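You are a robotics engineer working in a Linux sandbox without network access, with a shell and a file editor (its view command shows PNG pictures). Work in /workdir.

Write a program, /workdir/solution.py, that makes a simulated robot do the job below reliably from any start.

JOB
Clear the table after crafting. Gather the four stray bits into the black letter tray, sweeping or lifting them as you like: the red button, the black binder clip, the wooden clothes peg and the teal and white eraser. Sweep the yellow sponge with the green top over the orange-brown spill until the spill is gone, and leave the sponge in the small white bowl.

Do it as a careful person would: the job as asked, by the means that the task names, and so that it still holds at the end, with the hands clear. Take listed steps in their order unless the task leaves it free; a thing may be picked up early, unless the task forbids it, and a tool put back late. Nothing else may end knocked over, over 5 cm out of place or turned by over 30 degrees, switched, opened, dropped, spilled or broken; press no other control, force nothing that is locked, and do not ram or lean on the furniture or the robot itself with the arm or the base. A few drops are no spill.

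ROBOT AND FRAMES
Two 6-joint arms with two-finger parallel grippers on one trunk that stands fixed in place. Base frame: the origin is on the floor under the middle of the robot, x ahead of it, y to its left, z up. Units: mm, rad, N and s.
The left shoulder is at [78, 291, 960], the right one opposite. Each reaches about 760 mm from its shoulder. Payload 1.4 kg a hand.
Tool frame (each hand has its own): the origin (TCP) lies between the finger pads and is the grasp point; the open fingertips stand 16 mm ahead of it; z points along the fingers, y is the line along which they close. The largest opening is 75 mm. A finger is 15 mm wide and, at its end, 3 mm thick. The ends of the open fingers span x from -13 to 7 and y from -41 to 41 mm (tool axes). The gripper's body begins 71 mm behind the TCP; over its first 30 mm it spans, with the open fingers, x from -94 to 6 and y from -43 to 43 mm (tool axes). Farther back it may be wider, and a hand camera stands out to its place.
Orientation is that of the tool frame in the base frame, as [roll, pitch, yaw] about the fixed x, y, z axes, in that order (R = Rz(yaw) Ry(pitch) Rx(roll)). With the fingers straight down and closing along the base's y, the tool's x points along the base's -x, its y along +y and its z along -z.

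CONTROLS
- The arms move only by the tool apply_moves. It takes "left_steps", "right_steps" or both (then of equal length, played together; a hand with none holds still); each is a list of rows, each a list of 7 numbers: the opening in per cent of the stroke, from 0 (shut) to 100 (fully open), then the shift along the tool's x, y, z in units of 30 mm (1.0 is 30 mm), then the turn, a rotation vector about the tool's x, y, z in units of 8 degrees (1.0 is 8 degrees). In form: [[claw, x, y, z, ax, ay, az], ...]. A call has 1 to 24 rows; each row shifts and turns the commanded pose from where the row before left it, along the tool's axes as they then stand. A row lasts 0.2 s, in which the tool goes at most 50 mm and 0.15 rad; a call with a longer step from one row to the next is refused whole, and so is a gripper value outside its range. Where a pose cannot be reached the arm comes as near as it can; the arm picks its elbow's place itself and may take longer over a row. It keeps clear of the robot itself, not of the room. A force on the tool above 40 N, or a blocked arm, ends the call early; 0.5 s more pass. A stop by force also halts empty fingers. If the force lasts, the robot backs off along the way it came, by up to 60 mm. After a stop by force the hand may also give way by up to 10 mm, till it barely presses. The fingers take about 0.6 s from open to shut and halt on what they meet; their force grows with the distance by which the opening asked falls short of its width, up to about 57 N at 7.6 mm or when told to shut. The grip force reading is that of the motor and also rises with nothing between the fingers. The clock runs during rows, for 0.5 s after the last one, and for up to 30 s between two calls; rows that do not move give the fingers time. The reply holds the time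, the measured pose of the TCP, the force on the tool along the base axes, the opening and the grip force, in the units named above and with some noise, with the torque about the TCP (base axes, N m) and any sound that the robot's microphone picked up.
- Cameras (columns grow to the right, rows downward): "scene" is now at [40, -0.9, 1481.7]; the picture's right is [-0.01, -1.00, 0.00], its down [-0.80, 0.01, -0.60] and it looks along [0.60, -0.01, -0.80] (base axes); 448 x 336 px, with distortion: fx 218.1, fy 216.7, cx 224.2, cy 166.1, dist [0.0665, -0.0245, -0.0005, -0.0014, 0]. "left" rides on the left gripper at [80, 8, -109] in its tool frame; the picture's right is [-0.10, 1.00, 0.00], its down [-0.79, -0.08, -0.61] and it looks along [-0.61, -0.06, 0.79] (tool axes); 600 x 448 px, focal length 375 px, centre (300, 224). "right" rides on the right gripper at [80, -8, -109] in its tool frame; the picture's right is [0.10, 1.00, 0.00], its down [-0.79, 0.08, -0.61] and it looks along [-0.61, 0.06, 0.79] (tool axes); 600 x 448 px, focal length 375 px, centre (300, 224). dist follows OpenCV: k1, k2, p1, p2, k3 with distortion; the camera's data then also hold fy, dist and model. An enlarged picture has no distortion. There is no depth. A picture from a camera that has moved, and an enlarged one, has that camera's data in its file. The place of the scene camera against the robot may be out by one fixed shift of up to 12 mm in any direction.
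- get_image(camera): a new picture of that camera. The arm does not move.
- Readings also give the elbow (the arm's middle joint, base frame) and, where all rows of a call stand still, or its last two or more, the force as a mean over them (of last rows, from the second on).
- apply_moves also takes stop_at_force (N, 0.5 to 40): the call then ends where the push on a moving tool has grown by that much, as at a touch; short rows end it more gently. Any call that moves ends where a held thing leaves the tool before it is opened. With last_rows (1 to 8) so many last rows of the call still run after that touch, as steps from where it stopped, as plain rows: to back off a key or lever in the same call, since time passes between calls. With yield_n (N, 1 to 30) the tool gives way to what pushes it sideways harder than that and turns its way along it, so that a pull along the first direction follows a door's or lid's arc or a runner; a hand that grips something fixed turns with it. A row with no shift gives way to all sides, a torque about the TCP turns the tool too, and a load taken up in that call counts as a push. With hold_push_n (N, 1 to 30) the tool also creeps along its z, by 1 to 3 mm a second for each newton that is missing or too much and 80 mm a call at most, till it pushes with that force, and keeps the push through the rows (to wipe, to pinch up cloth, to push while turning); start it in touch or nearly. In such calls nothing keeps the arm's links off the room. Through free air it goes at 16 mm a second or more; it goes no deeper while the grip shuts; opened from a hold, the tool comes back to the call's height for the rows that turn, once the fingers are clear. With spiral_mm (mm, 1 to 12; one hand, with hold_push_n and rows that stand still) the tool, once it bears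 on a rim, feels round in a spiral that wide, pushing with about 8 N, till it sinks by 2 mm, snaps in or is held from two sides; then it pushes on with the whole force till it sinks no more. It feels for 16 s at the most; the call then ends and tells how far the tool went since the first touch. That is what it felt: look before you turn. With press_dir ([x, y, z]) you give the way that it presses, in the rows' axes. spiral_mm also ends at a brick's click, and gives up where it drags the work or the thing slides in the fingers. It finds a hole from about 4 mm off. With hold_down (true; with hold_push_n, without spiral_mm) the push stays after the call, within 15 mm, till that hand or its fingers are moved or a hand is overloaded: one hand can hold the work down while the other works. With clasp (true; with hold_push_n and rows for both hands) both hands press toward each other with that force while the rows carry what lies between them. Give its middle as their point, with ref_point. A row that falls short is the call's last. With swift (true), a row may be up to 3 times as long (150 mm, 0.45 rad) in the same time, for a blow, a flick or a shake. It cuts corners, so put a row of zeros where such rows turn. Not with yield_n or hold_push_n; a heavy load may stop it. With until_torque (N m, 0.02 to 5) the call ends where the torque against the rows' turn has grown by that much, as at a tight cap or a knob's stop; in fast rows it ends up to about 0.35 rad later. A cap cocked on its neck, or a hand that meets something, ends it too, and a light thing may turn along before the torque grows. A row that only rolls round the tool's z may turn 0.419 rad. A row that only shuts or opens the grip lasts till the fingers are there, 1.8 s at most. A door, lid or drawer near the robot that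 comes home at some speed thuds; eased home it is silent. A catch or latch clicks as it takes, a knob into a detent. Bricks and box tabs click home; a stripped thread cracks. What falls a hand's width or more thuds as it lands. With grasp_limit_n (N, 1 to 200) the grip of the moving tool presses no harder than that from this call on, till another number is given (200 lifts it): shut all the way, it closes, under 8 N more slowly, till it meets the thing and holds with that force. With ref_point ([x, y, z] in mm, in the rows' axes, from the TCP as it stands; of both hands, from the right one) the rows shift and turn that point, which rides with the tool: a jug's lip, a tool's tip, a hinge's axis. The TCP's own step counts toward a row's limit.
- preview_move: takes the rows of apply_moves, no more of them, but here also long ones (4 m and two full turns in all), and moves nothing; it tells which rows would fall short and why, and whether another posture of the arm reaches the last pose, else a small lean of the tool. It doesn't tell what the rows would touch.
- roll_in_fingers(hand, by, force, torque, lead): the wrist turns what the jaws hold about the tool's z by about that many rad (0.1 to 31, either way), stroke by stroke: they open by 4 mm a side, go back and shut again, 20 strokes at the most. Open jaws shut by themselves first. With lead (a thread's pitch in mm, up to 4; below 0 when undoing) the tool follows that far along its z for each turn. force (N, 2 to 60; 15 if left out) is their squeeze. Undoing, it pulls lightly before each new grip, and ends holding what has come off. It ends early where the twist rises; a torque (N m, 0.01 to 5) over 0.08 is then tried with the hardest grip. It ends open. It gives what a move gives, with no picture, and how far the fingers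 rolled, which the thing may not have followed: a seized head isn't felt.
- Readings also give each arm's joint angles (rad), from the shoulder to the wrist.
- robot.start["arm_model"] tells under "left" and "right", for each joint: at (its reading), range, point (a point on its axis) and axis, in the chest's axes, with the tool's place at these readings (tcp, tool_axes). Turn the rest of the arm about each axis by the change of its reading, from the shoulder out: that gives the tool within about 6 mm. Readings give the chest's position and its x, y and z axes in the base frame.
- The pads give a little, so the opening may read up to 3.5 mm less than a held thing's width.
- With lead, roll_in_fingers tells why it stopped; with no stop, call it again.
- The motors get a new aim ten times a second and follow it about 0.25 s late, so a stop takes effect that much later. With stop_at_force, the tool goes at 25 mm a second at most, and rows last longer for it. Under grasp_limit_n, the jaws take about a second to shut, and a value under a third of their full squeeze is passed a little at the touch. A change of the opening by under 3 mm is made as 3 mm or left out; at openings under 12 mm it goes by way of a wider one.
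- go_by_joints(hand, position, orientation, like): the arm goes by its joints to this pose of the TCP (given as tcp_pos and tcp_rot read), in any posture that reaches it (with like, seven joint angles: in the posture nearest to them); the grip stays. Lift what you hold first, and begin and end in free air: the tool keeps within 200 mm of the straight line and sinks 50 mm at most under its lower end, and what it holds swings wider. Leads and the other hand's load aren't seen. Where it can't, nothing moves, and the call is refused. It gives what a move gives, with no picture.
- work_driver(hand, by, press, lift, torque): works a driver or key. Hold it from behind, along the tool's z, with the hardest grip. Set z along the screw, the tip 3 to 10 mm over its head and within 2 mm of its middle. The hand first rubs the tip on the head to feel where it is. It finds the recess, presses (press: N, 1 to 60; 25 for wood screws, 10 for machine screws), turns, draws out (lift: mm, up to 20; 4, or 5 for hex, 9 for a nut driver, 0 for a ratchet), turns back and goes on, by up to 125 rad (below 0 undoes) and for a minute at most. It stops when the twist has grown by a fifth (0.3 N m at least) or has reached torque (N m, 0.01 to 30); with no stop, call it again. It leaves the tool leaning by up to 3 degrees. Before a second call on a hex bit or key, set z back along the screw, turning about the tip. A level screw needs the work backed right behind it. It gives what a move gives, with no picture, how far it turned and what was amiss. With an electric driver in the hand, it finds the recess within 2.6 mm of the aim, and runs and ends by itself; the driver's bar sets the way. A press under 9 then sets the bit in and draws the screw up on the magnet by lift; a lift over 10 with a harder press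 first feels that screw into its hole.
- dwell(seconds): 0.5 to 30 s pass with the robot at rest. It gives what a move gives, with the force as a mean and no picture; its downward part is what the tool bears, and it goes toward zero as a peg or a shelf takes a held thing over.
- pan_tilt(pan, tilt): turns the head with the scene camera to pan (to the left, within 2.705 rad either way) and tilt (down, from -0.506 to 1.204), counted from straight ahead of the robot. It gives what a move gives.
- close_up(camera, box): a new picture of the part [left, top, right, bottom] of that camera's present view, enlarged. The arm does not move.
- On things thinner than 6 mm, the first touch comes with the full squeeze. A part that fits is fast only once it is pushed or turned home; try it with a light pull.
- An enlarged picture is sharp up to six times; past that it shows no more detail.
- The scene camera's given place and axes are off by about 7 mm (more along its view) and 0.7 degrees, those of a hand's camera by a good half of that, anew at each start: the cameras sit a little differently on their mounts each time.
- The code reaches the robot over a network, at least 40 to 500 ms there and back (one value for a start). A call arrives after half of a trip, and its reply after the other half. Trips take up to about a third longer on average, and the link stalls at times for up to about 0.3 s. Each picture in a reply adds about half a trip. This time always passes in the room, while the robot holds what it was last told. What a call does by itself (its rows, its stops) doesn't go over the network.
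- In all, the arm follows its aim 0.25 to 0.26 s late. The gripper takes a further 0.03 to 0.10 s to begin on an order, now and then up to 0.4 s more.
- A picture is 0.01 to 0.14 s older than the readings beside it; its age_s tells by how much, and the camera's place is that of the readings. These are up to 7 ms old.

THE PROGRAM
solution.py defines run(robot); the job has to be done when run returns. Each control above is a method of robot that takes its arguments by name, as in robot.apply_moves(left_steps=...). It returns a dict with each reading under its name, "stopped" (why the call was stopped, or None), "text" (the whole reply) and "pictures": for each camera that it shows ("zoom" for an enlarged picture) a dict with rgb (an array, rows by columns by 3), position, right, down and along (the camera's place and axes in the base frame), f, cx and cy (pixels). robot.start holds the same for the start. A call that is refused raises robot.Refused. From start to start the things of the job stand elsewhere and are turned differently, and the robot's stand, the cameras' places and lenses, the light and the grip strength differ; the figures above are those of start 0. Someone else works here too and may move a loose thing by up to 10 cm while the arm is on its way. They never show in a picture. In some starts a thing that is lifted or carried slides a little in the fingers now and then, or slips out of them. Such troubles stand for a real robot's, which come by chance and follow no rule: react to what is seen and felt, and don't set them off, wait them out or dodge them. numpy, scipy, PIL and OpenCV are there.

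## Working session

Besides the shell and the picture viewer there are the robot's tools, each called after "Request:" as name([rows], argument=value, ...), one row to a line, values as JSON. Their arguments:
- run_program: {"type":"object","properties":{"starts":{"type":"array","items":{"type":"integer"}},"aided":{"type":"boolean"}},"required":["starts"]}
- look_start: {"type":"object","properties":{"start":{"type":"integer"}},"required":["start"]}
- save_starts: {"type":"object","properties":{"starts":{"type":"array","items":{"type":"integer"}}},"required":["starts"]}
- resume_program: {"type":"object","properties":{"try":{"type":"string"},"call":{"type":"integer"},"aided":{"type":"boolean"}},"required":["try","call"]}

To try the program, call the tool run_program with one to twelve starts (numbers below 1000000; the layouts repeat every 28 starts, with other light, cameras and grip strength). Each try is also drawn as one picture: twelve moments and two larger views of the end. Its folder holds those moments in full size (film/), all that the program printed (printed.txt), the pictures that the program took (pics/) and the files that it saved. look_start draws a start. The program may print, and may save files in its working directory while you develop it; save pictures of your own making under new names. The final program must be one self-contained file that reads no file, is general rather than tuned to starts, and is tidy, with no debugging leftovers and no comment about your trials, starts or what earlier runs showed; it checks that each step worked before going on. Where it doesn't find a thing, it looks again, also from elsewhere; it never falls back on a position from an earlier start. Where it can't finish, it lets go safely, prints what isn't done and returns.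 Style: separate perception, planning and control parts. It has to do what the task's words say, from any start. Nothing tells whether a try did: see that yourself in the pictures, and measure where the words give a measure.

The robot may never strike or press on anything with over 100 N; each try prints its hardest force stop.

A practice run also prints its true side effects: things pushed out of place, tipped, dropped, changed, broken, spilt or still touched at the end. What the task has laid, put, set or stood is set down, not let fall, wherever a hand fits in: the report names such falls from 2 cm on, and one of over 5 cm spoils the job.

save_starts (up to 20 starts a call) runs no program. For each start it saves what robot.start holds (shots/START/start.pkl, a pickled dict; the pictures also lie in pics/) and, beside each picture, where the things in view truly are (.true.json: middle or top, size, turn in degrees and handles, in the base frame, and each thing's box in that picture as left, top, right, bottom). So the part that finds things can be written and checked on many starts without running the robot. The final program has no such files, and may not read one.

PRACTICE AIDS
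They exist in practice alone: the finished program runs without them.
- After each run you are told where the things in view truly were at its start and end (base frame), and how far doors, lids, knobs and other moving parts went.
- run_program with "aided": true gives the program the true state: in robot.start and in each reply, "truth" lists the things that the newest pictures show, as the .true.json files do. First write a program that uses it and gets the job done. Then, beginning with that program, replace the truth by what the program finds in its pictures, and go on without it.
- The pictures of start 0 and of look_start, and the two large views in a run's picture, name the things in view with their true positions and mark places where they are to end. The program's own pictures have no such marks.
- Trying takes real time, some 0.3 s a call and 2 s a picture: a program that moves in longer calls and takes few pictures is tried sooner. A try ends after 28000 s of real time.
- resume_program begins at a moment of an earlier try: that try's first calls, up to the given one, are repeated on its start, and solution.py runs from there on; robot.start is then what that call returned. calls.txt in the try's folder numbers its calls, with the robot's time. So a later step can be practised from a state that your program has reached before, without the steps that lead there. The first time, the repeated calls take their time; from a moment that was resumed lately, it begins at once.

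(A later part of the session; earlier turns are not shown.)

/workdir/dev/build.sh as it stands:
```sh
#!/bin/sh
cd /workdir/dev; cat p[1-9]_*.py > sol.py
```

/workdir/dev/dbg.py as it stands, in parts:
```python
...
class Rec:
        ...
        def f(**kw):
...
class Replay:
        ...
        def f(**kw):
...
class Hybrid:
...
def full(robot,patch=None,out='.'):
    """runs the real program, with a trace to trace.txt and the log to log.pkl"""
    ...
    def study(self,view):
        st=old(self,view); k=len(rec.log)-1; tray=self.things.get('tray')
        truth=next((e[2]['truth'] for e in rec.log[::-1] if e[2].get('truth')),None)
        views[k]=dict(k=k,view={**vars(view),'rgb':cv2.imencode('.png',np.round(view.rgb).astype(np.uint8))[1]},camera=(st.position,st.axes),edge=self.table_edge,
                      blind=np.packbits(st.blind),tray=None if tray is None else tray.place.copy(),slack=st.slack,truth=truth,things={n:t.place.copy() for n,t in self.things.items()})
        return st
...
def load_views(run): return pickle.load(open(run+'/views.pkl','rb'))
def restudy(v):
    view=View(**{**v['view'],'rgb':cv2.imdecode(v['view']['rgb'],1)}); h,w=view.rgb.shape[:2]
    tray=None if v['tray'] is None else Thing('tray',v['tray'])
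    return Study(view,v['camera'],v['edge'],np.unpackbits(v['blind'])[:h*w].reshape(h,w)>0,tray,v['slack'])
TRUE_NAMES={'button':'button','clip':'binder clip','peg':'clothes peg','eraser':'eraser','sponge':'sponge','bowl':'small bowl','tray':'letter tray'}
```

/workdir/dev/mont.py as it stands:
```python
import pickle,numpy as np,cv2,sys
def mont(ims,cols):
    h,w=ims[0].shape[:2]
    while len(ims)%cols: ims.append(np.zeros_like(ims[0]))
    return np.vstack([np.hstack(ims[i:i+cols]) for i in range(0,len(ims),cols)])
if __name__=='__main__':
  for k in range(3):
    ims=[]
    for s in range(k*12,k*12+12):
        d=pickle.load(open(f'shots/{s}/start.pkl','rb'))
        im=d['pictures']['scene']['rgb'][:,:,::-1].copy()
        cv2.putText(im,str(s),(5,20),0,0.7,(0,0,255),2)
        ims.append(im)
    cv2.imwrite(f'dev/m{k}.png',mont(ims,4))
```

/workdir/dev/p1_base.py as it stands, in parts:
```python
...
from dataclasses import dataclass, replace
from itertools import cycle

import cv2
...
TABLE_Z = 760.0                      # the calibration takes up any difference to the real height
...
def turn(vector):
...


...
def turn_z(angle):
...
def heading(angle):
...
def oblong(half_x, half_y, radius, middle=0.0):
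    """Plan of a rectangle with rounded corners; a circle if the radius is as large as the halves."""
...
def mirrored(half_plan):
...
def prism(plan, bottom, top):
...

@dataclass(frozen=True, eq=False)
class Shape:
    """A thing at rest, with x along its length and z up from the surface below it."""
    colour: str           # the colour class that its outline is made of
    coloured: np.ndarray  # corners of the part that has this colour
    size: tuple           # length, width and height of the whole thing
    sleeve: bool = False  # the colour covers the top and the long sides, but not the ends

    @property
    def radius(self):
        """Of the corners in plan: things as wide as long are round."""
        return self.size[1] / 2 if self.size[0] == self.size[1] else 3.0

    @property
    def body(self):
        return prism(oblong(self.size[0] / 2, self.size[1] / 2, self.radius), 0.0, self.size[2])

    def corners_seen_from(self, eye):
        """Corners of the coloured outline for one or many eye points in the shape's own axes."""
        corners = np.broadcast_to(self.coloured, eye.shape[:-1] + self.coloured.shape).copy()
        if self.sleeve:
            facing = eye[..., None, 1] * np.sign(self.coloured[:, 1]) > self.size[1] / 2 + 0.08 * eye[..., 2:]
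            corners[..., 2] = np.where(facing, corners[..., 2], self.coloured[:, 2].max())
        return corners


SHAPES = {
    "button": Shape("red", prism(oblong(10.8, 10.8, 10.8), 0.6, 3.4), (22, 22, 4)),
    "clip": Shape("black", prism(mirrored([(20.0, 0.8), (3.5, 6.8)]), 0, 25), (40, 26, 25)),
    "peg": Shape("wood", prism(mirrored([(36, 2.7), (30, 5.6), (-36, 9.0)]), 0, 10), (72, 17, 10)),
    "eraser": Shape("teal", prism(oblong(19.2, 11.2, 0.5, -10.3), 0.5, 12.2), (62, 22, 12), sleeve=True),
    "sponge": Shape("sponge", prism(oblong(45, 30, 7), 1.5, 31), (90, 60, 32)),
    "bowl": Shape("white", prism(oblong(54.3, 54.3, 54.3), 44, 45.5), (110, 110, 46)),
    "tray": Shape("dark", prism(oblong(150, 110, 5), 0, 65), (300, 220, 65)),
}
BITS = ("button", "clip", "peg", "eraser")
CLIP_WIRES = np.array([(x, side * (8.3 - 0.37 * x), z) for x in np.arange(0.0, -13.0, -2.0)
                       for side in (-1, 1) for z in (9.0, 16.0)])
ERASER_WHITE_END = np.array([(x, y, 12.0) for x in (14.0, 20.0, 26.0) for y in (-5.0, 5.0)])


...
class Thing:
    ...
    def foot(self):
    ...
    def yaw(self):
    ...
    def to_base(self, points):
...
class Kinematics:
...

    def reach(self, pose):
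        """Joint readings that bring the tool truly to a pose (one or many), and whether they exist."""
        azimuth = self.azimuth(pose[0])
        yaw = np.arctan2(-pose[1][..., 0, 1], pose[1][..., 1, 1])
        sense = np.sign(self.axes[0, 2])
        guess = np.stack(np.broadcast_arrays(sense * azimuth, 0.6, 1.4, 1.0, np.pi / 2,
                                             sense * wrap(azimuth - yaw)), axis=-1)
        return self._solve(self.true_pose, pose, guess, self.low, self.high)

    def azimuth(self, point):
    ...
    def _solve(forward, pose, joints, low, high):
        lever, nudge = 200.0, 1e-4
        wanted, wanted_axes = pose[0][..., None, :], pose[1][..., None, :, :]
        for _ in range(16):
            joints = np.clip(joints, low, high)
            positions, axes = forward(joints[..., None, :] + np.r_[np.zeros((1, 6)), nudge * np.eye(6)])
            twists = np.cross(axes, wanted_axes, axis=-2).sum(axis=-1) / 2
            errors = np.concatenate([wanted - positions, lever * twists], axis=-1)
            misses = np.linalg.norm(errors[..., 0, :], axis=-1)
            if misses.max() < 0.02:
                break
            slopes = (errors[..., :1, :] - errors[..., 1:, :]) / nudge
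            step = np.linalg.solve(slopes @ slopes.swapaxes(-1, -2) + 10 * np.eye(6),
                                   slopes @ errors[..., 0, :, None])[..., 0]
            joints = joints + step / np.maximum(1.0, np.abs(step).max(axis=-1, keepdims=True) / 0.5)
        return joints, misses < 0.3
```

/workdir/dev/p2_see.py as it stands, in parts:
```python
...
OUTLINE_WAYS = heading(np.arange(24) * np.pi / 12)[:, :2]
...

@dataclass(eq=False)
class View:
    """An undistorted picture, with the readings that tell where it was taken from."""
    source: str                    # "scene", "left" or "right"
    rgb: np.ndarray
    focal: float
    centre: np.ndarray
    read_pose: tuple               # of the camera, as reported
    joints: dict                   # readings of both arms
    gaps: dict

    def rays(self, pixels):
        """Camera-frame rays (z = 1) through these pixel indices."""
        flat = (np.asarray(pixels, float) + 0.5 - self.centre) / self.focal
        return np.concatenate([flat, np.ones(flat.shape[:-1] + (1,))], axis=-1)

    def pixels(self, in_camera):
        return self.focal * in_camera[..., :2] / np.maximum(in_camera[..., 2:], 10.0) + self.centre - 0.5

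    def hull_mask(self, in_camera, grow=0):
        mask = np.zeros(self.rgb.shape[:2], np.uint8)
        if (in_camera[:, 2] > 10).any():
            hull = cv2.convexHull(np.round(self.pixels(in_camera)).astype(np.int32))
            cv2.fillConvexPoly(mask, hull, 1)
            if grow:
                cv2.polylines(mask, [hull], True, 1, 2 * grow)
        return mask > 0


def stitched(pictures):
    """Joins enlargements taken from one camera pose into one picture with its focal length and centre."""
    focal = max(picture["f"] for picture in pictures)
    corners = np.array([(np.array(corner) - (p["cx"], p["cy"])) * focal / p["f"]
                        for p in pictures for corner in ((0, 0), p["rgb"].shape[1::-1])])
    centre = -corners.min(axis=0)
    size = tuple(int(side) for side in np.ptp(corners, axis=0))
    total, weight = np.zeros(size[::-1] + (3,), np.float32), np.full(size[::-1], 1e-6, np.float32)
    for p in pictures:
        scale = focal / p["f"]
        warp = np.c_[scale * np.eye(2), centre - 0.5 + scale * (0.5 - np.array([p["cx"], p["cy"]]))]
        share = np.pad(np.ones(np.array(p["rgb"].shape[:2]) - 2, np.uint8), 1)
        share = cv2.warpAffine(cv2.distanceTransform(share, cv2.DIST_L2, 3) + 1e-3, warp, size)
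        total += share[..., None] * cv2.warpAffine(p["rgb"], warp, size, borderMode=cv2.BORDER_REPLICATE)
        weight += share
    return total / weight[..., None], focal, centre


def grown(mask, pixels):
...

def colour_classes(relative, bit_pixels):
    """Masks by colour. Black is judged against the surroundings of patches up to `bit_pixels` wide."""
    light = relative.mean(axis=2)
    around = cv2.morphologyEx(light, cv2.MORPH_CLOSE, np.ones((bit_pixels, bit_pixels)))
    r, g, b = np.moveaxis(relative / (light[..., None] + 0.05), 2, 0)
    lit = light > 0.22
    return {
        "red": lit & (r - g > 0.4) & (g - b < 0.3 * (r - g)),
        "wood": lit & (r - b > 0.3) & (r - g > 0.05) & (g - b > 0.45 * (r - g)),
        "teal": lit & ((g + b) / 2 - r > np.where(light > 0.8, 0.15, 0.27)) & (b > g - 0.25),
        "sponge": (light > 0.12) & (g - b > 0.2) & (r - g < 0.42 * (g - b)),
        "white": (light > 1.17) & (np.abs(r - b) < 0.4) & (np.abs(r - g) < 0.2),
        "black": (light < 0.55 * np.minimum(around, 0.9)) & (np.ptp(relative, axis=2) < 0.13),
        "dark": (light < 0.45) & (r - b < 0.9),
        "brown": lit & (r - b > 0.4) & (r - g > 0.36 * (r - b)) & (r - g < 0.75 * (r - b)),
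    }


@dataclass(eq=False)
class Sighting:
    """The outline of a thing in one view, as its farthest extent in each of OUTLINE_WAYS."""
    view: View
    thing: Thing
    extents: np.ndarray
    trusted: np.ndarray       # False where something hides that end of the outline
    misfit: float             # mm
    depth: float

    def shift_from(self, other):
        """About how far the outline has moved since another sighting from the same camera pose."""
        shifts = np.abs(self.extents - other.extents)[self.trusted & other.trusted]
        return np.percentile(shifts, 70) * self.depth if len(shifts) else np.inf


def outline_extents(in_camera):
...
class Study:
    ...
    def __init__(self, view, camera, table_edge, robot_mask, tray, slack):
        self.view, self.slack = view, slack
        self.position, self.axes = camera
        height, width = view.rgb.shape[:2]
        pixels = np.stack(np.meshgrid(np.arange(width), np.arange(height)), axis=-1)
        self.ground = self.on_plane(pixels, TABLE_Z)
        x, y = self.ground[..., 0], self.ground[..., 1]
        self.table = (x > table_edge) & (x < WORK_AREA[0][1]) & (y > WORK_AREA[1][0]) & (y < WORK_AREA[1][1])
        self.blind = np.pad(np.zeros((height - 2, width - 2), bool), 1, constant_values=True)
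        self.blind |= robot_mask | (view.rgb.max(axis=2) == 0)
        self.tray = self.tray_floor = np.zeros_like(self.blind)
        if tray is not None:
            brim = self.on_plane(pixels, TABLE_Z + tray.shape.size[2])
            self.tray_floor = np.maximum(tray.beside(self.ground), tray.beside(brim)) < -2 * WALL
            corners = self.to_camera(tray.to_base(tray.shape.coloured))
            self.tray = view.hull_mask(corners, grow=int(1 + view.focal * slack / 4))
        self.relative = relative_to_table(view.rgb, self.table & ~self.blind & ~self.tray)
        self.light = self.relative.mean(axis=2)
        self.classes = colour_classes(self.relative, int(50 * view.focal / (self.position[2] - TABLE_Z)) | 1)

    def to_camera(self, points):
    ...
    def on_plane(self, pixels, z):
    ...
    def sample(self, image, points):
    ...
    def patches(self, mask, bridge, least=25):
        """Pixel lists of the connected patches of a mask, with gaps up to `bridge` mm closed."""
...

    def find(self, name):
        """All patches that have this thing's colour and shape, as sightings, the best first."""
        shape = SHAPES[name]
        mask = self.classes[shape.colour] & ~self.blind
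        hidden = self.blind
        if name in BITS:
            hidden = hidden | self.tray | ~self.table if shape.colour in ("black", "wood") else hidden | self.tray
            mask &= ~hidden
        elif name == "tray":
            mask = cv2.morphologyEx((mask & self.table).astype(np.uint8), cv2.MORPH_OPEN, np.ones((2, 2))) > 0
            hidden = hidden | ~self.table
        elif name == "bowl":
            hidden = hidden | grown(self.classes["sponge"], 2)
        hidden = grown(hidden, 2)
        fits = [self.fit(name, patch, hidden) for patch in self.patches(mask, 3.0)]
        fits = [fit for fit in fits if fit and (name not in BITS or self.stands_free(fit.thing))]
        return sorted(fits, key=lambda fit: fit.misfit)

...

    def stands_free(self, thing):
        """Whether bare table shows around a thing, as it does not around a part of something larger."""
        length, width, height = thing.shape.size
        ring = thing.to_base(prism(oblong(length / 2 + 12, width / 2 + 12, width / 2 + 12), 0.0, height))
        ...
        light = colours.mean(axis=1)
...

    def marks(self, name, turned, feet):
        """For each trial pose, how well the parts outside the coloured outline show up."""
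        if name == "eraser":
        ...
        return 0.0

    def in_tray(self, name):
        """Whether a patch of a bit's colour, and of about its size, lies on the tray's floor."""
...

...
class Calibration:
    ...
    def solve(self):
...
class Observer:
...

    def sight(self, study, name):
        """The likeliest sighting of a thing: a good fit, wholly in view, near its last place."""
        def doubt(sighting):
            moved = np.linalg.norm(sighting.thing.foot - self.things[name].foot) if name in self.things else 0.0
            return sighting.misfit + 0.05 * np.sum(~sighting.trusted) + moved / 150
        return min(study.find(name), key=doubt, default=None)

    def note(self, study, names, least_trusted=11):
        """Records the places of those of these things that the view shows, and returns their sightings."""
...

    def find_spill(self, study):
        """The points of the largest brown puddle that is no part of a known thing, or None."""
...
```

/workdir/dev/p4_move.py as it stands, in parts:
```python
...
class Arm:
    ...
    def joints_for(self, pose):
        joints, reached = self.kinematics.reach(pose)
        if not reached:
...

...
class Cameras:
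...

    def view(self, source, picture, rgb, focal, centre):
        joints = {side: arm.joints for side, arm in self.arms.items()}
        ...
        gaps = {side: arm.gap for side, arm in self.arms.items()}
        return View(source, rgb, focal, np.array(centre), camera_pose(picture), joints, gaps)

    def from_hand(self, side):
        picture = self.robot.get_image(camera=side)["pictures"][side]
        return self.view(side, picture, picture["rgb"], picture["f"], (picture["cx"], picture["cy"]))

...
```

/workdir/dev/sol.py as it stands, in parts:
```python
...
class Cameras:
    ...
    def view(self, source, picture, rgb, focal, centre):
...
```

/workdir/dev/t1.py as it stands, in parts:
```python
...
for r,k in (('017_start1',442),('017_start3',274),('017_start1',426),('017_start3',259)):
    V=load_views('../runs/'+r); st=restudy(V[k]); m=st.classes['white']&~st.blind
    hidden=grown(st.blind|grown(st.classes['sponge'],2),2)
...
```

View /workdir/dev/v.png

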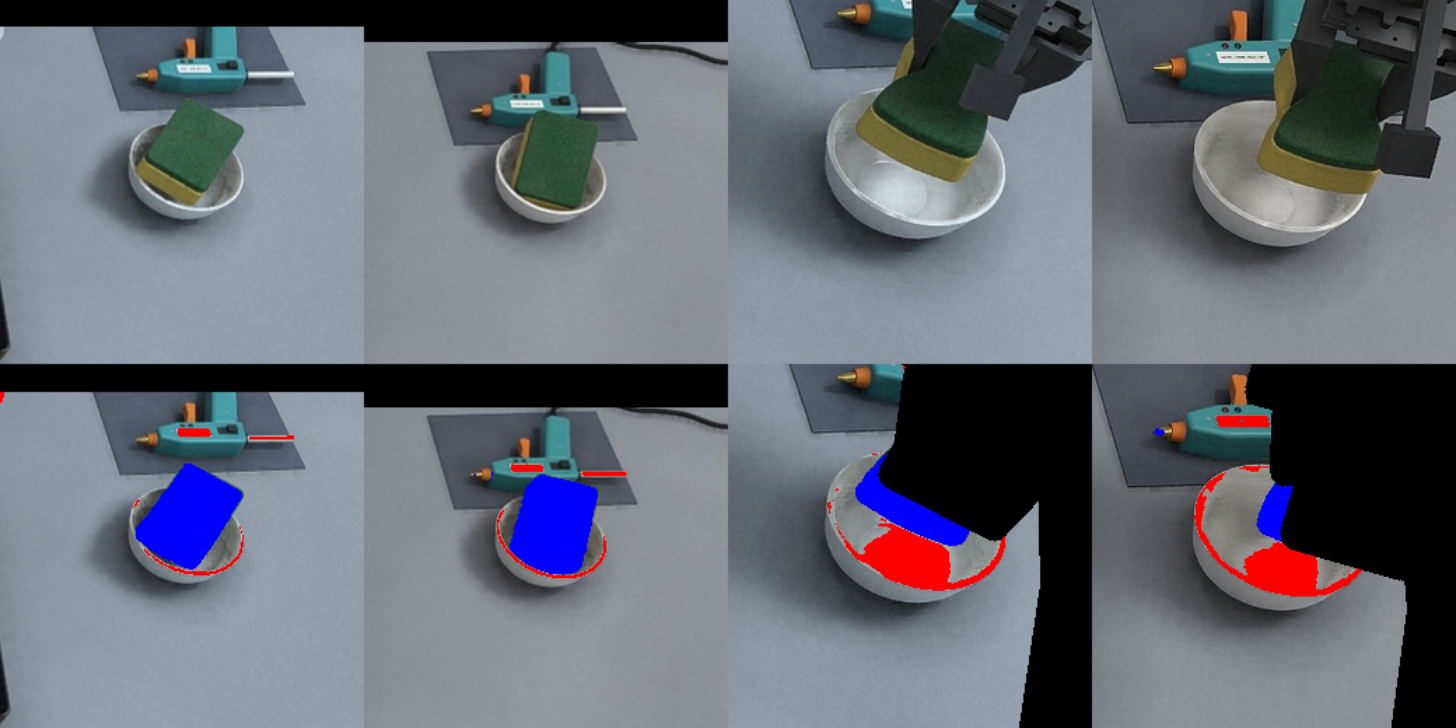

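```bash
cd /workdir/dev; python - <<'EOF'
s=open('p1_base.py').read()
a=s.index('@dataclass(frozen=True, eq=False)\nclass Shape'); b=s.index('    @property\n    def foot(self):')
s=s[:a]+'''@dataclass(frozen=True, eq=False)
class Shape:
    """A thing at rest, with x along its length and z up from the surface below it."""
    colour: str               # the colour class that its outline is made of
    coloured: np.ndarray      # corners of the part that has this colour
    size: tuple               # length, width and height of the whole thing
    marks: np.ndarray = None  # points on its other parts, which tell its ends apart
    sleeve: bool = False      # the colour covers the top and the long sides, but not the ends

    @property
    def radius(self):
        """Of the corners in plan: things as wide as long are round."""
        return self.size[1] / 2 if self.size[0] == self.size[1] else 3.0

    @property
    def body(self):
        return prism(oblong(self.size[0] / 2, self.size[1] / 2, self.radius), 0.0, self.size[2])

    def toppled(self, taper=0.0):
        """The same thing fallen on its side; a wedge that widens by the angle `taper` lies on its flank."""
        length, width, height = self.size
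        rotation = turn([0.0, taper, 0.0]) @ turn([np.pi / 2, 0.0, 0.0])
        shift = np.array([0.0, height / 2, 0.5 - (self.coloured @ rotation.T)[:, 2].min()])
        marks = None if self.marks is None else self.marks @ rotation.T + shift
        return replace(self, coloured=self.coloured @ rotation.T + shift, size=(length, height, width), marks=marks)

    def corners_seen_from(self, eye):
        """Corners of the coloured outline for one or many eye points in the shape's own axes."""
        corners = np.broadcast_to(self.coloured, eye.shape[:-1] + self.coloured.shape).copy()
        if self.sleeve:
            facing = eye[..., None, 1] * np.sign(self.coloured[:, 1]) > self.size[1] / 2 + 0.08 * eye[..., 2:]
            corners[..., 2] = np.where(facing, corners[..., 2], self.coloured[:, 2].max())
        return corners


CLIP_WIRES = np.array([(x, side * (8.0 - 0.37 * x), 12.5 + level * (6.4 + 0.05 * x))
                       for x in np.arange(0.0, -15.0, -2.0) for side in (-1, 1) for level in (-1, 1)])
ERASER_WHITE_END = np.array([(x, y, z) for x in (14.0, 20.0, 26.0) for y in (-5.0, 5.0) for z in (9.0, 12.0)])
CLIP = Shape("black", prism(mirrored([(20.0, 0.8), (3.5, 6.8)]), 0, 25), (40, 26, 25), CLIP_WIRES)
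PEG = Shape("wood", prism(mirrored([(36, 2.7), (30, 5.6), (-36, 9.0)]), 0, 10), (72, 17, 10))
ERASER = Shape("teal", prism(oblong(19.2, 11.2, 0.5, -10.3), 0.5, 12.2), (62, 22, 12), ERASER_WHITE_END, True)
SPONGE = Shape("sponge", prism(oblong(45, 30, 7), 1.5, 31), (90, 60, 32))
SHAPES = {      # the ways in which each thing can lie, the usual one first
    "button": (Shape("red", prism(oblong(10.8, 10.8, 10.8), 0.6, 3.4), (22, 22, 4)),),
    "clip": (CLIP, CLIP.toppled(0.35)),
    "peg": (PEG, PEG.toppled(0.05)),
    "eraser": (ERASER, ERASER.toppled()),
    "sponge": (SPONGE, SPONGE.toppled()),
    "bowl": (Shape("white", prism(oblong(54.3, 54.3, 54.3), 44, 45.5), (110, 110, 46)),),
    "tray": (Shape("dark", prism(oblong(150, 110, 5), 0, 65), (300, 220, 65)),),
}
BITS = ("button", "clip", "peg", "eraser")


@dataclass
class Thing:
    """Where a thing is: x, y and yaw of its shape, which stands on the height `floor`."""
    name: str
    shape: Shape
    place: np.ndarray
    floor: float = TABLE_Z

'''+s[b:]
open('p1_base.py','w').write(s)

s=open('p2_see.py').read()
a=s.index('def colour_classes'); b=s.index('@dataclass(eq=False)\nclass Sighting')
s=s[:a]+'''def colour_classes(relative, bit_pixels):
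    """Masks by colour. Black is judged against the surroundings of patches up to `bit_pixels` wide.

    Since black borders on shadow, it comes in three depths.
    """
    light = relative.mean(axis=2)
    around = cv2.morphologyEx(light, cv2.MORPH_CLOSE, np.ones((bit_pixels, bit_pixels)))
    shade = np.where(np.ptp(relative, axis=2) < 0.13, light / np.minimum(around, 0.9), 1.0)
    r, g, b = np.moveaxis(relative / (light[..., None] + 0.05), 2, 0)
    lit = light > 0.22
    return {
        "red": lit & (r - g > 0.4) & (g - b < 0.3 * (r - g)),
        "wood": lit & (r - b > 0.3) & (r - g > 0.05) & (g - b > 0.45 * (r - g)),
        "teal": lit & ((g + b) / 2 - r > np.where(light > 0.8, 0.15, 0.27)) & (b > g - 0.25),
        "sponge": (light > 0.12) & (g - b > 0.2) & (r - g < 0.42 * (g - b)),
        "white": (light > 1.17) & (np.abs(r - b) < 0.4) & (np.abs(r - g) < 0.2),
        "black": shade < 0.56, "deeper black": shade < 0.44, "deepest black": shade < 0.33,
        "dark": (light < 0.45) & (r - b < 0.9),
        "brown": lit & (r - b > 0.4) & (r - g > 0.36 * (r - b)) & (r - g < 0.75 * (r - b)),
    }


'''+s[b:]
s=s.replace('''    misfit: float             # mm
    depth: float
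''','''    depth: float
    doubt: float              # about 1 for the worst fit that passes as this thing
''')
a=s.index('    def find(self, name):'); b=s.index('    def stands_free')
s=s[:a]+'''    def find(self, name, floor=TABLE_Z):
        """Sightings of a thing in all patches of its colour, however doubtful."""
        colour = SHAPES[name][0].colour
        beyond = {"clip": self.tray | ~self.table, "peg": self.tray | ~self.table, "button": self.tray,
                  "eraser": self.tray, "tray": ~self.table, "bowl": grown(self.classes["sponge"], 2)}
        hidden = self.blind | beyond.get(name, False)
        masks = [mask & ~hidden for label, mask in self.classes.items() if label.endswith(colour)]
        if name == "tray":
            masks = [cv2.morphologyEx(mask.astype(np.uint8), cv2.MORPH_OPEN, np.ones((2, 2))) > 0 for mask in masks]
        hidden = grown(hidden, 2)
        fits = [self.fit(Thing(name, shape, np.zeros(3), floor), patch, hidden)
                for mask in masks for patch in self.patches(mask, 3.0) for shape in SHAPES[name]]
        return [fit for fit in fits if fit and (name not in BITS or self.stands_free(fit.thing))]

    def fit(self, thing, patch, hidden):
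        """Fits a thing's shape to a patch: for every yaw the best position, then the best yaw."""
        shape = thing.shape
        reach = self.view.rays(patch)[:, :2] @ OUTLINE_WAYS.T
        extents = reach.max(axis=0) + 0.3 / self.view.focal
        at_end = reach > extents - 1.0 / self.view.focal
        trusted = ~(at_end & hidden[patch[:, 1], patch[:, 0], None]).any(axis=0)
        spot = self.on_plane(patch.mean(axis=0), thing.floor + shape.coloured[:, 2].mean())
        depth = self.to_camera(spot)[2]
        span = (extents[:12] + extents[12:]).max() * depth / np.linalg.norm(np.ptp(shape.coloured, axis=0))
        if trusted.sum() < 11 or not 0.4 < span < 1.5 or not self.table[tuple(patch.mean(axis=0).astype(int)[::-1])]:
            return None

        yaws = np.radians(np.arange(0.0, 360.0, 1.5))
        turned = turn_z(yaws).transpose(0, 2, 1)
        corners = shape.corners_seen_from(turned @ (self.position - spot)) @ turned
        feet = np.c_[spot[:2] - corners.mean(axis=1)[:, :2], np.full(len(yaws), thing.floor)]
        near = self.to_camera(spot + np.array([[0, 0, 0], [1, 0, 0], [0, 1, 0]]))
        shifts = OUTLINE_WAYS @ (near[1:, :2] / near[1:, 2:] - near[0, :2] / near[0, 2]).T * depth
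        radii = (extents + np.roll(extents, 12)) / 2 * depth
        slopes = np.c_[shifts, radii, np.ones(24)]      # by x, y, scale and a blurred rim
        priors = np.diag(2 / np.array([50.0, 50.0, self.slack, 0.6 * depth / self.view.focal]) ** 2)
        weights = np.tile(trusted.astype(float), (len(yaws), 1))
        for _ in range(4):
            misses = (extents - outline_extents(self.to_camera(corners + feet[:, None]))) * depth
            normal = np.einsum("yk,ki,kj->yij", weights, slopes, slopes) + priors
            steps = np.linalg.solve(normal, ((weights * misses) @ slopes)[..., None])[..., 0]
            feet[:, :2] += steps[:, :2]
            misses -= steps @ slopes.T
            weights = trusted / (1 + (misses / (0.7 + 0.01 * shape.size[0])) ** 2)
        misfits = np.abs(misses[:, trusted]).mean(axis=1) + 0.15 * np.abs(steps[:, 3])
        doubts = misfits / (0.9 + 0.02 * shape.size[0]) + 0.15 * (shape is not SHAPES[thing.name][0])
        if shape.marks is not None:
            doubts += self.lack_of_marks(shape, shape.marks @ turned + feet[:, None])
        best = np.argmin(doubts)
        thing = replace(thing, place=np.r_[feet[best, :2], yaws[best]])
        return Sighting(self.view, thing, extents, trusted, depth, doubts[best])

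'''+s[b:]
a=s.index('    def marks(self'); b=s.index('    def in_tray')
s=s[:a]+'''    @cached_property
    def thin_lines(self):
        smooth = cv2.medianBlur(np.clip(self.light * 128, 0, 255).astype(np.uint8), 11) / 128
        lines = np.minimum(np.abs(self.light - smooth), 0.15) * ~(self.blind | self.classes["black"])
        return cv2.GaussianBlur(cv2.dilate(lines, np.ones((3, 3))), (0, 0), 1.0)

    def lack_of_marks(self, shape, marks):
        """For each trial pose, how little shows of the eraser's white end or of the clip's wires."""
        if shape.sleeve:
            return 0.25 * (1.3 - self.sample(self.light, marks).mean(axis=1))
        return 5.0 * (0.08 - self.sample(self.thin_lines, marks).mean(axis=1))

    def find_rim(self, bowl):
        """The bowl near its last place, told by its bright rim alone, as when much of it is hidden; or None."""
        pitch, reach = 1.5, 75
        steps = pitch * np.arange(-reach - 42, reach + 43)
        grid = bowl.foot + np.stack(np.broadcast_arrays(steps[:, None], steps, bowl.shape.size[2] - 1.0), axis=-1)
        hidden = self.sample(self.blind | grown(self.classes["sponge"], 1), grid)
        light = np.where(hidden, np.nan, self.sample(np.minimum(self.light, 1.5), grid))

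        def around_all(radius, way):
            row, column = np.round(42 + radius * way[:2] / pitch).astype(int)
            return light[row:row + 2 * reach + 1, column:column + 2 * reach + 1]

        votes = 0.0
        for way in heading(np.arange(48) * np.pi / 24):
            rim = np.fmax(around_all(52.5, way), around_all(54.0, way))
            votes += np.nan_to_num(np.clip((rim - around_all(58.0, way)) / 0.2, -1.0, 1.0) * (rim > 0.9)) / 48
        best = np.array(np.unravel_index(np.argmax(votes), votes.shape))
        return replace(bowl, place=bowl.place + np.r_[pitch * (best - reach), 0.0]) if votes.max() > 0.3 else None

'''+s[b:]
s=s.replace('''        shape = SHAPES[name]
        if name not in BITS or''','''        shape = SHAPES[name][0]
        if name not in BITS or''')
a=s.index('    def sight(self'); b=s.index('    def note(self')
s=s[:a]+'''    def sight(self, study, name):
        """The likeliest sighting of a thing: a good fit, wholly in view, near its last place."""
        def moved(sighting):
            return np.linalg.norm(sighting.thing.foot - self.things[name].foot) if name in self.things else 100.0
        sightings = [s for s in study.find(name) if s.doubt < (1.5 if moved(s) < 25.0 else 1.0)]
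        return min(sightings, key=lambda s: s.doubt + 0.03 * np.sum(~s.trusted) + moved(s) / 300, default=None)

'''+s[b:]
open('p2_see.py','w').write(s)
s=open('p1_base.py').read()
s=s.replace("from itertools import cycle\n","from functools import cached_property\nfrom itertools import cycle\n")
open('p1_base.py','w').write(s)
s=open('dbg.py').read()
s=s.replace("Thing('tray',v['tray'])","Thing('tray',SHAPES['tray'][0],v['tray'])")
open('dbg.py','w').write(s)
EOF
sh build.sh; cat > t_clip.py <<'EOF'
from dbg import *
import sys
name=sys.argv[1]; ims=[]
for spec in sys.argv[2:]:
    r,ks=spec.split(':'); V=load_views('../runs/'+r)
    for k in map(int,ks.split(',')):
        v=V[k]; st=restudy(v); F=sorted(st.find(name),key=lambda s:s.doubt)
        print(r,k,[(SHAPES[name].index(s.thing.shape),round(float(s.doubt),2),int(s.trusted.sum()),*np.round(s.thing.place*[1,1,57.3]).astype(int).tolist()) for s in F[:4]])
        if not F: continue
        t=F[0].thing; p=st.view.pixels(st.to_camera(t.middle)); h=int(t.shape.size[0]*0.8*st.view.focal/F[0].depth); z=150/h
        M=np.array([[z,0,150-z*p[0]],[0,z,150-z*p[1]]]); im=cv2.warpAffine(st.view.rgb,M,(300,300),flags=cv2.INTER_CUBIC)
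        P=lambda x:np.round((st.view.pixels(st.to_camera(x))-p)*z+150).astype(np.int32)
        cv2.polylines(im,[cv2.convexHull(P(t.corners_seen_from(st.position)))],True,(255,0,0),1)
        if t.shape.marks is not None:
            for q in P(t.to_base(t.shape.marks)): cv2.circle(im,tuple(q.tolist()),1,(255,255,0),-1)
        cv2.putText(im,str(k),(4,16),0,0.5,(255,255,0),1); ims.append(im)
from mont import mont
cv2.imwrite('v.png',mont(ims,6)[...,::-1])
EOF
python t_clip.py clip 017_start1:7,52,80,84,119,124,150,155 017_start3:7,54,83,87,95,122,128,149,155,158
```

```text
017_start1 7 [(0, 0.39, 23, 459, 268, 126), (0, 0.53, 23, 459, 268, 126), (0, 0.76, 24, 459, 268, 122), (1, 0.97, 23, 464, 271, 120)]
017_start1 52 [(0, 0.39, 22, 454, 268, 128), (0, 0.5, 19, 455, 268, 131), (0, 0.69, 23, 455, 268, 126), (1, 0.94, 22, 458, 271, 122)]
017_start1 80 [(0, -0.19, 12, 452, 268, 128), (0, -0.11, 15, 452, 269, 128), (0, 0.01, 19, 452, 269, 128), (1, 1.46, 12, 449, 264, 78)]
017_start1 84 [(1, 2.28, 24, 399, 247, 200), (0, 2.74, 24, 395, 241, 131)]
017_start1 119 [(0, 2.3, 24, 384, 250, 129), (1, 2.7, 24, 377, 243, 51)]
017_start1 124 [(0, 1.96, 24, 386, 247, 132), (1, 2.74, 24, 379, 239, 48)]
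017_start1 150 [(0, -0.19, 11, 452, 267, 128), (0, -0.15, 15, 452, 267, 128), (0, 0.07, 20, 452, 268, 128), (1, 1.48, 20, 459, 275, 194)]
017_start1 155 [(0, 2.71, 24, 396, 240, 126), (1, 3.31, 24, 379, 237, 3)]
017_start3 7 [(0, 0.24, 11, 354, 218, 309), (0, 0.3, 11, 353, 203, 48), (0, 0.31, 11, 351, 217, 314), (1, 0.68, 11, 356, 222, 327)]
017_start3 54 [(0, 0.46, 16, 353, 213, 312), (0, 0.59, 16, 354, 212, 317), (0, 0.71, 16, 354, 211, 323), (1, 1.21, 16, 369, 199, 105)]
017_start3 83 [(0, -0.02, 22, 352, 214, 315), (0, -0.0, 16, 351, 214, 315), (0, 0.1, 14, 352, 213, 314), (1, 1.09, 22, 357, 195, 48)]
017_start3 87 [(1, -0.02, 13, 406, 253, 302), (1, 1.25, 12, 636, 216, 299), (1, 1.37, 12, 637, 217, 296), (0, 1.5, 13, 400, 241, 53)]
017_start3 95 [(1, 0.18, 18, 407, 253, 297), (1, 0.23, 18, 407, 253, 299), (0, 0.4, 18, 406, 251, 278), (0, 0.44, 18, 406, 252, 278)]
017_start3 122 [(1, 0.06, 24, 407, 252, 297), (1, 0.06, 24, 407, 252, 299), (1, 0.07, 24, 407, 252, 299), (0, 1.32, 24, 443, 310, 164)]
017_start3 128 [(1, 0.03, 24, 407, 250, 297), (1, 0.15, 24, 407, 250, 297), (1, 0.33, 24, 407, 250, 297), (0, 1.29, 24, 416, 252, 204)]
017_start3 149 [(1, 0.04, 24, 405, 256, 297), (1, 0.04, 24, 405, 256, 297), (1, 0.1, 24, 405, 256, 297), (0, 1.37, 24, 419, 245, 194)]
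017_start3 155 [(1, 0.23, 24, 407, 253, 299), (1, 0.25, 24, 407, 253, 299), (0, 0.33, 24, 405, 251, 281), (0, 0.4, 24, 406, 252, 276)]
017_start3 158 [(1, 0.03, 24, 405, 254, 297), (1, 0.07, 24, 405, 254, 297), (1, 0.08, 24, 405, 254, 299), (0, 1.47, 24, 419, 246, 218)]
```

View /workdir/dev/v.png

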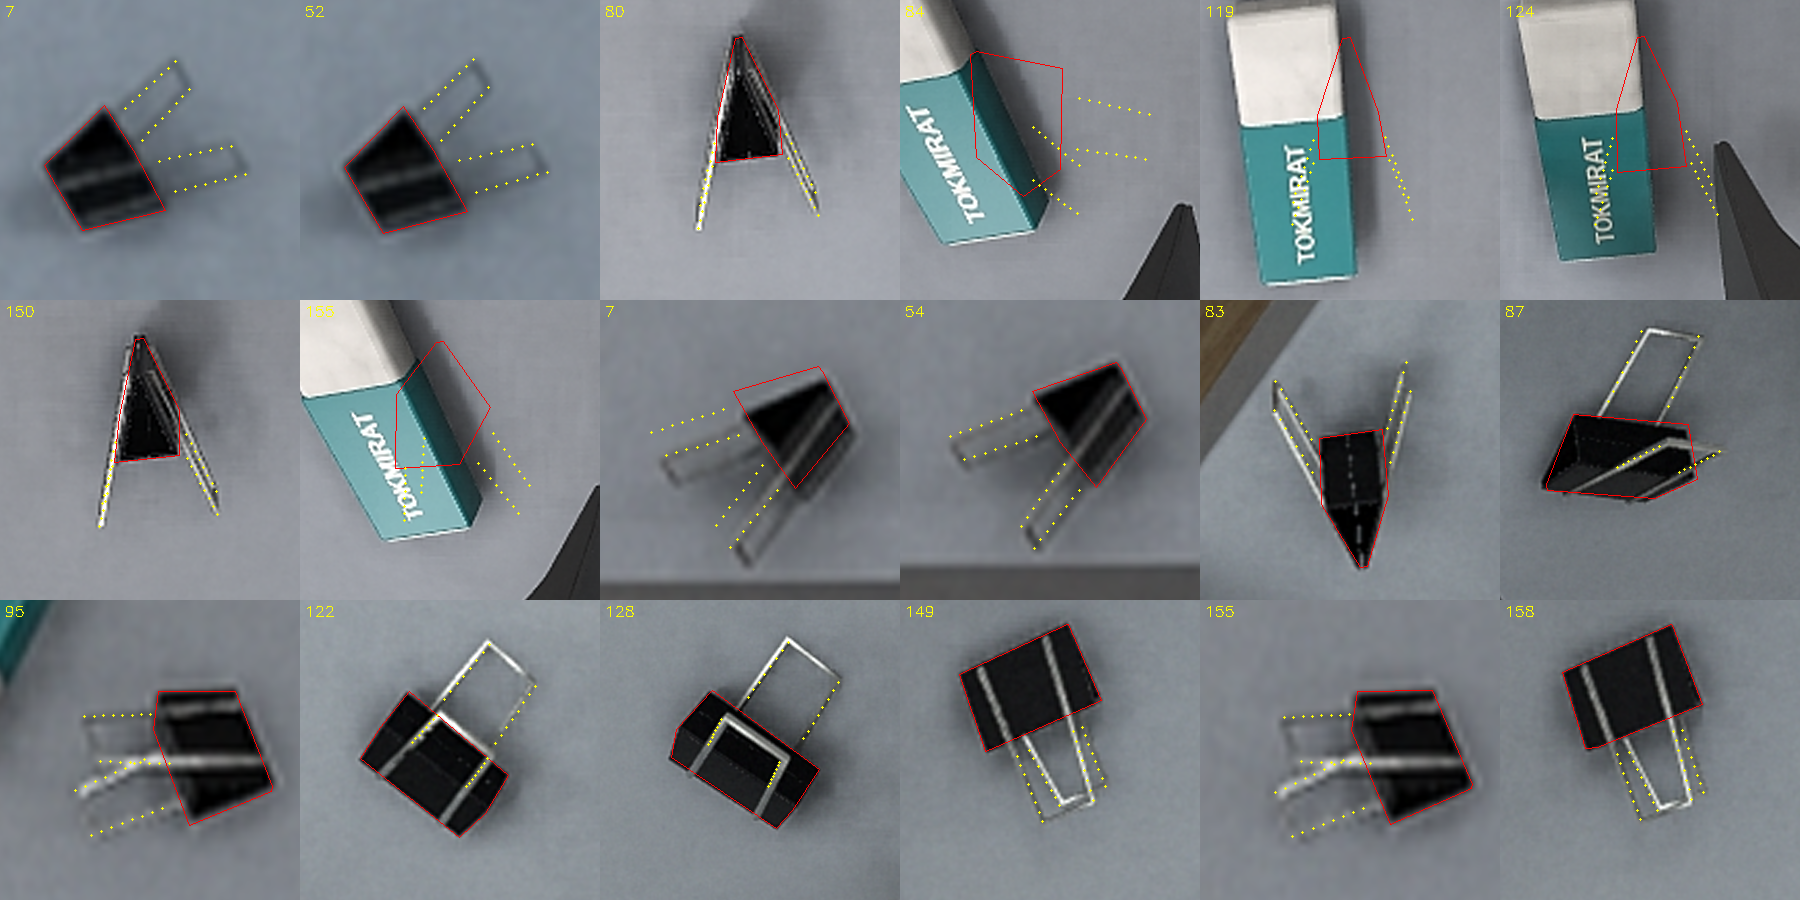

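```bash
cd /workdir/dev; cat > t1.py <<'EOF'
from dbg import *
from mont import mont
ims=[]
for r,k in (('017_start1',80),('017_start1',84),('017_start1',119),('017_start3',87)):
    V=load_views('../runs/'+r); st=restudy(V[k]); im=st.view.rgb.astype(float); print(V[k]['edge'])
    im[st.tray,0]+=90; im[~st.table,2]+=90; im[st.blind,1]+=60
    ims.append(cv2.resize(np.clip(im,0,255).astype(np.uint8),(450,336)))
cv2.imwrite('v.png',mont(ims,4)[...,::-1])
for r in ('017_start1','017_start3'): print([(k,v['edge']) for k,v in load_views('../runs/'+r).items() if k<60 and v['view']['source']=='scene'])
EOF
python t1.py
```

```text
346.0
346.0
346.0
338.0
[(7, np.float64(350.0)), (27, np.float64(339.0)), (30, np.float64(339.0)), (49, np.float64(346.0)), (52, np.float64(346.0))]
[(7, np.float64(333.0)), (28, np.float64(333.0)), (31, np.float64(333.0)), (51, np.float64(338.0)), (54, np.float64(338.0))]
```

View /workdir/dev/v.png

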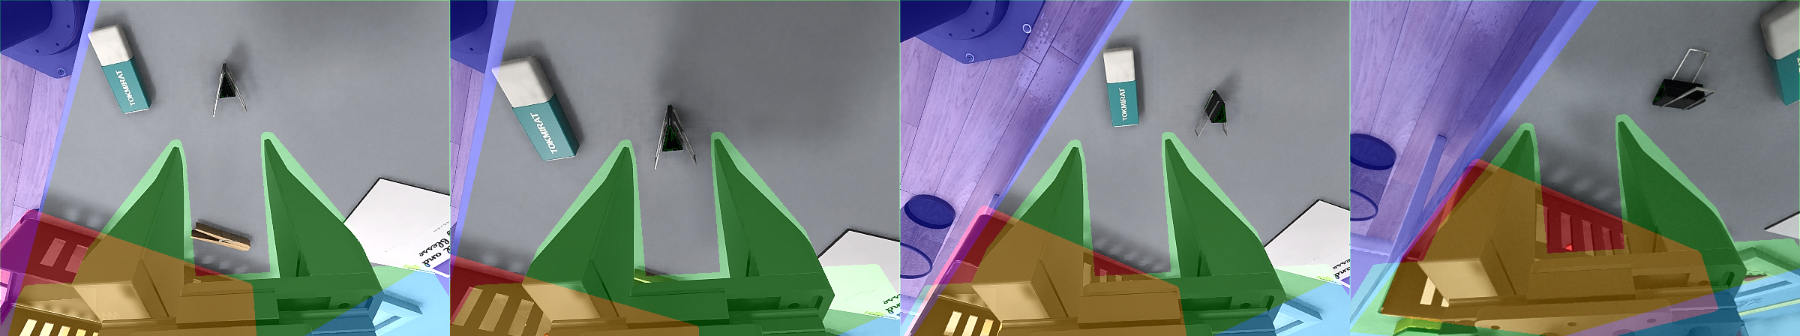

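```bash
cd /workdir/dev; python - <<'EOF'
s=open('p2_see.py').read()
s=s.replace('''    rgb: np.ndarray
    focal: float
    centre: np.ndarray
''','''    rgb: np.ndarray
    missing: np.ndarray            # where it has no picture
    focal: float
    centre: np.ndarray
''')
s=s.replace('''"""Joins enlargements taken from one camera pose into one picture with its focal length and centre."""''','''"""Joins enlargements taken from one camera pose: the picture, its gaps, its focal length and centre."""''')
s=s.replace("return total / weight[..., None], focal, centre","return total / weight[..., None], weight < 1e-4, focal, centre")
s=s.replace("robot_mask | (view.rgb.max(axis=2) == 0)","robot_mask | view.missing")
s=s.replace('''    def find_spill(self, study):''','''    def note_bowl(self, study):
        """Follows the bowl by its rim; false if it is not near its last place."""
        bowl = study.find_rim(self.things["bowl"]) if "bowl" in self.things else None
        if bowl is not None:
            self.things["bowl"] = bowl
        return bowl is not None

    def find_spill(self, study):''')
open('p2_see.py','w').write(s)
s=open('p4_move.py').read()
s=s.replace("def view(self, source, picture, rgb, focal, centre):","def view(self, source, picture, rgb, missing, focal, centre):")
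s=s.replace("View(source, rgb, focal,","View(source, rgb, missing, focal,")
s=s.replace('''        return self.view(side, picture, picture["rgb"], picture["f"], (picture["cx"], picture["cy"]))''','''        missing = np.zeros(picture["rgb"].shape[:2], bool)
        return self.view(side, picture, picture["rgb"], missing, picture["f"], (picture["cx"], picture["cy"]))''')
s=s.replace("joints, reached = self.kinematics.reach(pose)","joints, reached = self.kinematics.reach(pose, within=12.0)")
open('p4_move.py','w').write(s)
s=open('p1_base.py').read()
s=s.replace('''    def reach(self, pose):
        """Joint readings that bring the tool truly to a pose (one or many), and whether they exist."""''','''    def reach(self, pose, within=0.3):
        """Joint readings that bring the tool truly to a pose (one or many), and whether they get there."""''')
s=s.replace("        return self._solve(self.true_pose, pose, guess, self.low, self.high)\n","        joints, misses = self._solve(self.true_pose, pose, guess, self.low, self.high)\n        return joints, misses < within\n")
a=s.index("        for _ in range(16):")
s=s[:a]+'''        step = 0.0
        for _ in range(16):
            joints = np.clip(joints + step, low, high)
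            positions, axes = forward(joints[..., None, :] + np.r_[np.zeros((1, 6)), nudge * np.eye(6)])
            twists = np.cross(axes, wanted_axes, axis=-2).sum(axis=-1) / 2
            errors = np.concatenate([wanted - positions, lever * twists], axis=-1)
            misses = np.linalg.norm(errors[..., 0, :], axis=-1)
            if misses.max() < 0.02:
                break
            slopes = (errors[..., :1, :] - errors[..., 1:, :]) / nudge
            step = np.linalg.solve(slopes @ slopes.swapaxes(-1, -2) + 10 * np.eye(6),
                                   slopes @ errors[..., 0, :, None])[..., 0]
            step /= np.maximum(1.0, np.abs(step).max(axis=-1, keepdims=True) / 0.5)
        return joints, misses
'''
open('p1_base.py','w').write(s)
s=open('dbg.py').read()
s=s.replace("{**vars(view),'rgb':","{**vars(view),'missing':None,'rgb':")
s=s.replace('''    view=View(**{**v['view'],'rgb':cv2.imdecode(v['view']['rgb'],1)}); h,w=view.rgb.shape[:2]''','''    rgb=cv2.imdecode(v['view']['rgb'],1); h,w=rgb.shape[:2]; view=View(**{**v['view'],'rgb':rgb,'missing':np.zeros((h,w),bool)})''')
s=s.replace("np.unpackbits(v['blind'])[:h*w].reshape(h,w)>0","cv2.morphologyEx(np.unpackbits(v['blind'])[:h*w].reshape(h,w),cv2.MORPH_OPEN,np.ones((11,11)))>0")
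open('dbg.py','w').write(s)
EOF
sh build.sh; python t_clip.py clip 017_start1:7,52,80,84,119,124,150,155 017_start3:7,54,83,87 | cut -c1-170; cat > t1.py <<'EOF'
from dbg import *
for r,ks in (('017_start1',(52,442,426,445,336,418,462,466,485,490)),('017_start3',(54,274,259,277,185,190,288,314))):
    V=load_views('../runs/'+r)
    for k in ks:
        st=restudy(V[k]); b=Thing('bowl',SHAPES['bowl'][0],V[k]['things']['bowl']+[40,-50,0]); t=time.time(); f=st.find_rim(b)
        print(r,k,st.view.source,V[k]['things']['bowl'][:2],f and f.place[:2],round(time.time()-t,2))
EOF
python t1.py
```

```text
017_start1 7 [(0, 0.38, 24, 459, 268, 126), (0, 0.54, 24, 459, 268, 126), (0, 0.76, 24, 459, 268, 122), (1, 1.0, 24, 463, 271, 120)]
017_start1 52 [(0, 0.38, 24, 453, 267, 126), (0, 0.54, 24, 453, 267, 123), (0, 0.68, 24, 453, 268, 122), (1, 0.99, 24, 457, 271, 120)]
017_start1 80 [(0, -0.03, 24, 452, 269, 128), (0, -0.0, 24, 452, 269, 128), (0, 0.02, 24, 452, 269, 128), (1, 1.56, 24, 440, 273, 17)]
017_start1 84 [(0, -0.07, 24, 452, 268, 128), (0, -0.04, 24, 452, 267, 128), (0, 0.07, 24, 452, 268, 126), (1, 1.33, 24, 441, 266, 27)]
017_start1 119 [(0, 0.13, 24, 452, 268, 126), (0, 0.16, 24, 452, 268, 126), (0, 0.28, 24, 452, 268, 126), (1, 1.34, 24, 454, 283, 248)]
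017_start1 124 [(0, 0.14, 24, 452, 267, 126), (0, 0.22, 24, 452, 267, 126), (0, 0.43, 24, 452, 267, 126), (1, 1.17, 24, 451, 263, 65)]
017_start1 150 [(0, -0.08, 24, 452, 267, 128), (0, -0.02, 24, 452, 267, 128), (0, 0.05, 24, 452, 268, 126), (1, 1.4, 24, 440, 271, 14)]
017_start1 155 [(0, -0.08, 24, 452, 267, 128), (0, -0.04, 24, 452, 267, 128), (0, 0.05, 24, 452, 267, 126), (1, 1.34, 24, 441, 268, 20)]
017_start3 7 [(0, 0.37, 24, 350, 215, 314), (0, 0.49, 24, 350, 215, 315), (0, 0.51, 24, 350, 215, 317), (1, 1.31, 24, 355, 218, 308)]
017_start3 54 [(0, 0.41, 24, 353, 213, 314), (0, 0.49, 24, 353, 212, 315), (0, 0.58, 24, 353, 212, 317), (1, 1.27, 24, 359, 216, 300)]
017_start3 83 [(0, -0.03, 24, 352, 214, 315), (0, 0.01, 24, 351, 214, 315), (0, 0.11, 24, 351, 214, 315), (1, 1.21, 24, 357, 196, 48)]
017_start3 87 [(1, -0.0, 24, 406, 252, 299), (1, 0.08, 24, 406, 253, 299), (1, 0.08, 24, 406, 253, 299), (1, 1.25, 12, 636, 216, 299)]
017_start1 52 scene [ 543.5 -390.7] [ 541.5 -391.2] 0.01
017_start1 442 scene [ 543.7 -390.7] [ 541.7 -389.7] 0.01
017_start1 426 scene [ 543.7 -390.7] [ 544.7 -389.7] 0.01
017_start1 445 scene [ 543.7 -390.7] [ 541.7 -389.7] 0.01
017_start1 336 right [ 543.7 -390.7] None 0.01
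017_start1 418 right [ 543.7 -390.7] None 0.01
017_start1 462 right [ 543.7 -390.7] None 0.01
017_start1 466 right [ 543.7 -390.7] [ 538.7 -391.2] 0.01
017_start1 485 right [ 543.7 -390.7] None 0.01
017_start1 490 right [ 543.7 -390.7] None 0.01
017_start3 54 scene [ 572.2 -386.2] [ 571.7 -386.7] 0.01
017_start3 274 scene [ 572.2 -386.2] [ 571.7 -386.7] 0.01
017_start3 259 scene [ 572.2 -386.2] [ 571.7 -383.7] 0.01
017_start3 277 scene [ 572.2 -386.2] [ 571.7 -386.7] 0.01
017_start3 185 right [ 572.2 -386.2] [ 570.2 -383.7] 0.01
017_start3 190 right [ 572.2 -386.2] None 0.01
017_start3 288 right [ 572.2 -386.2] [ 574.7 -385.2] 0.01
017_start3 314 right [ 572.2 -386.2] [ 568.7 -389.7] 0.01
```

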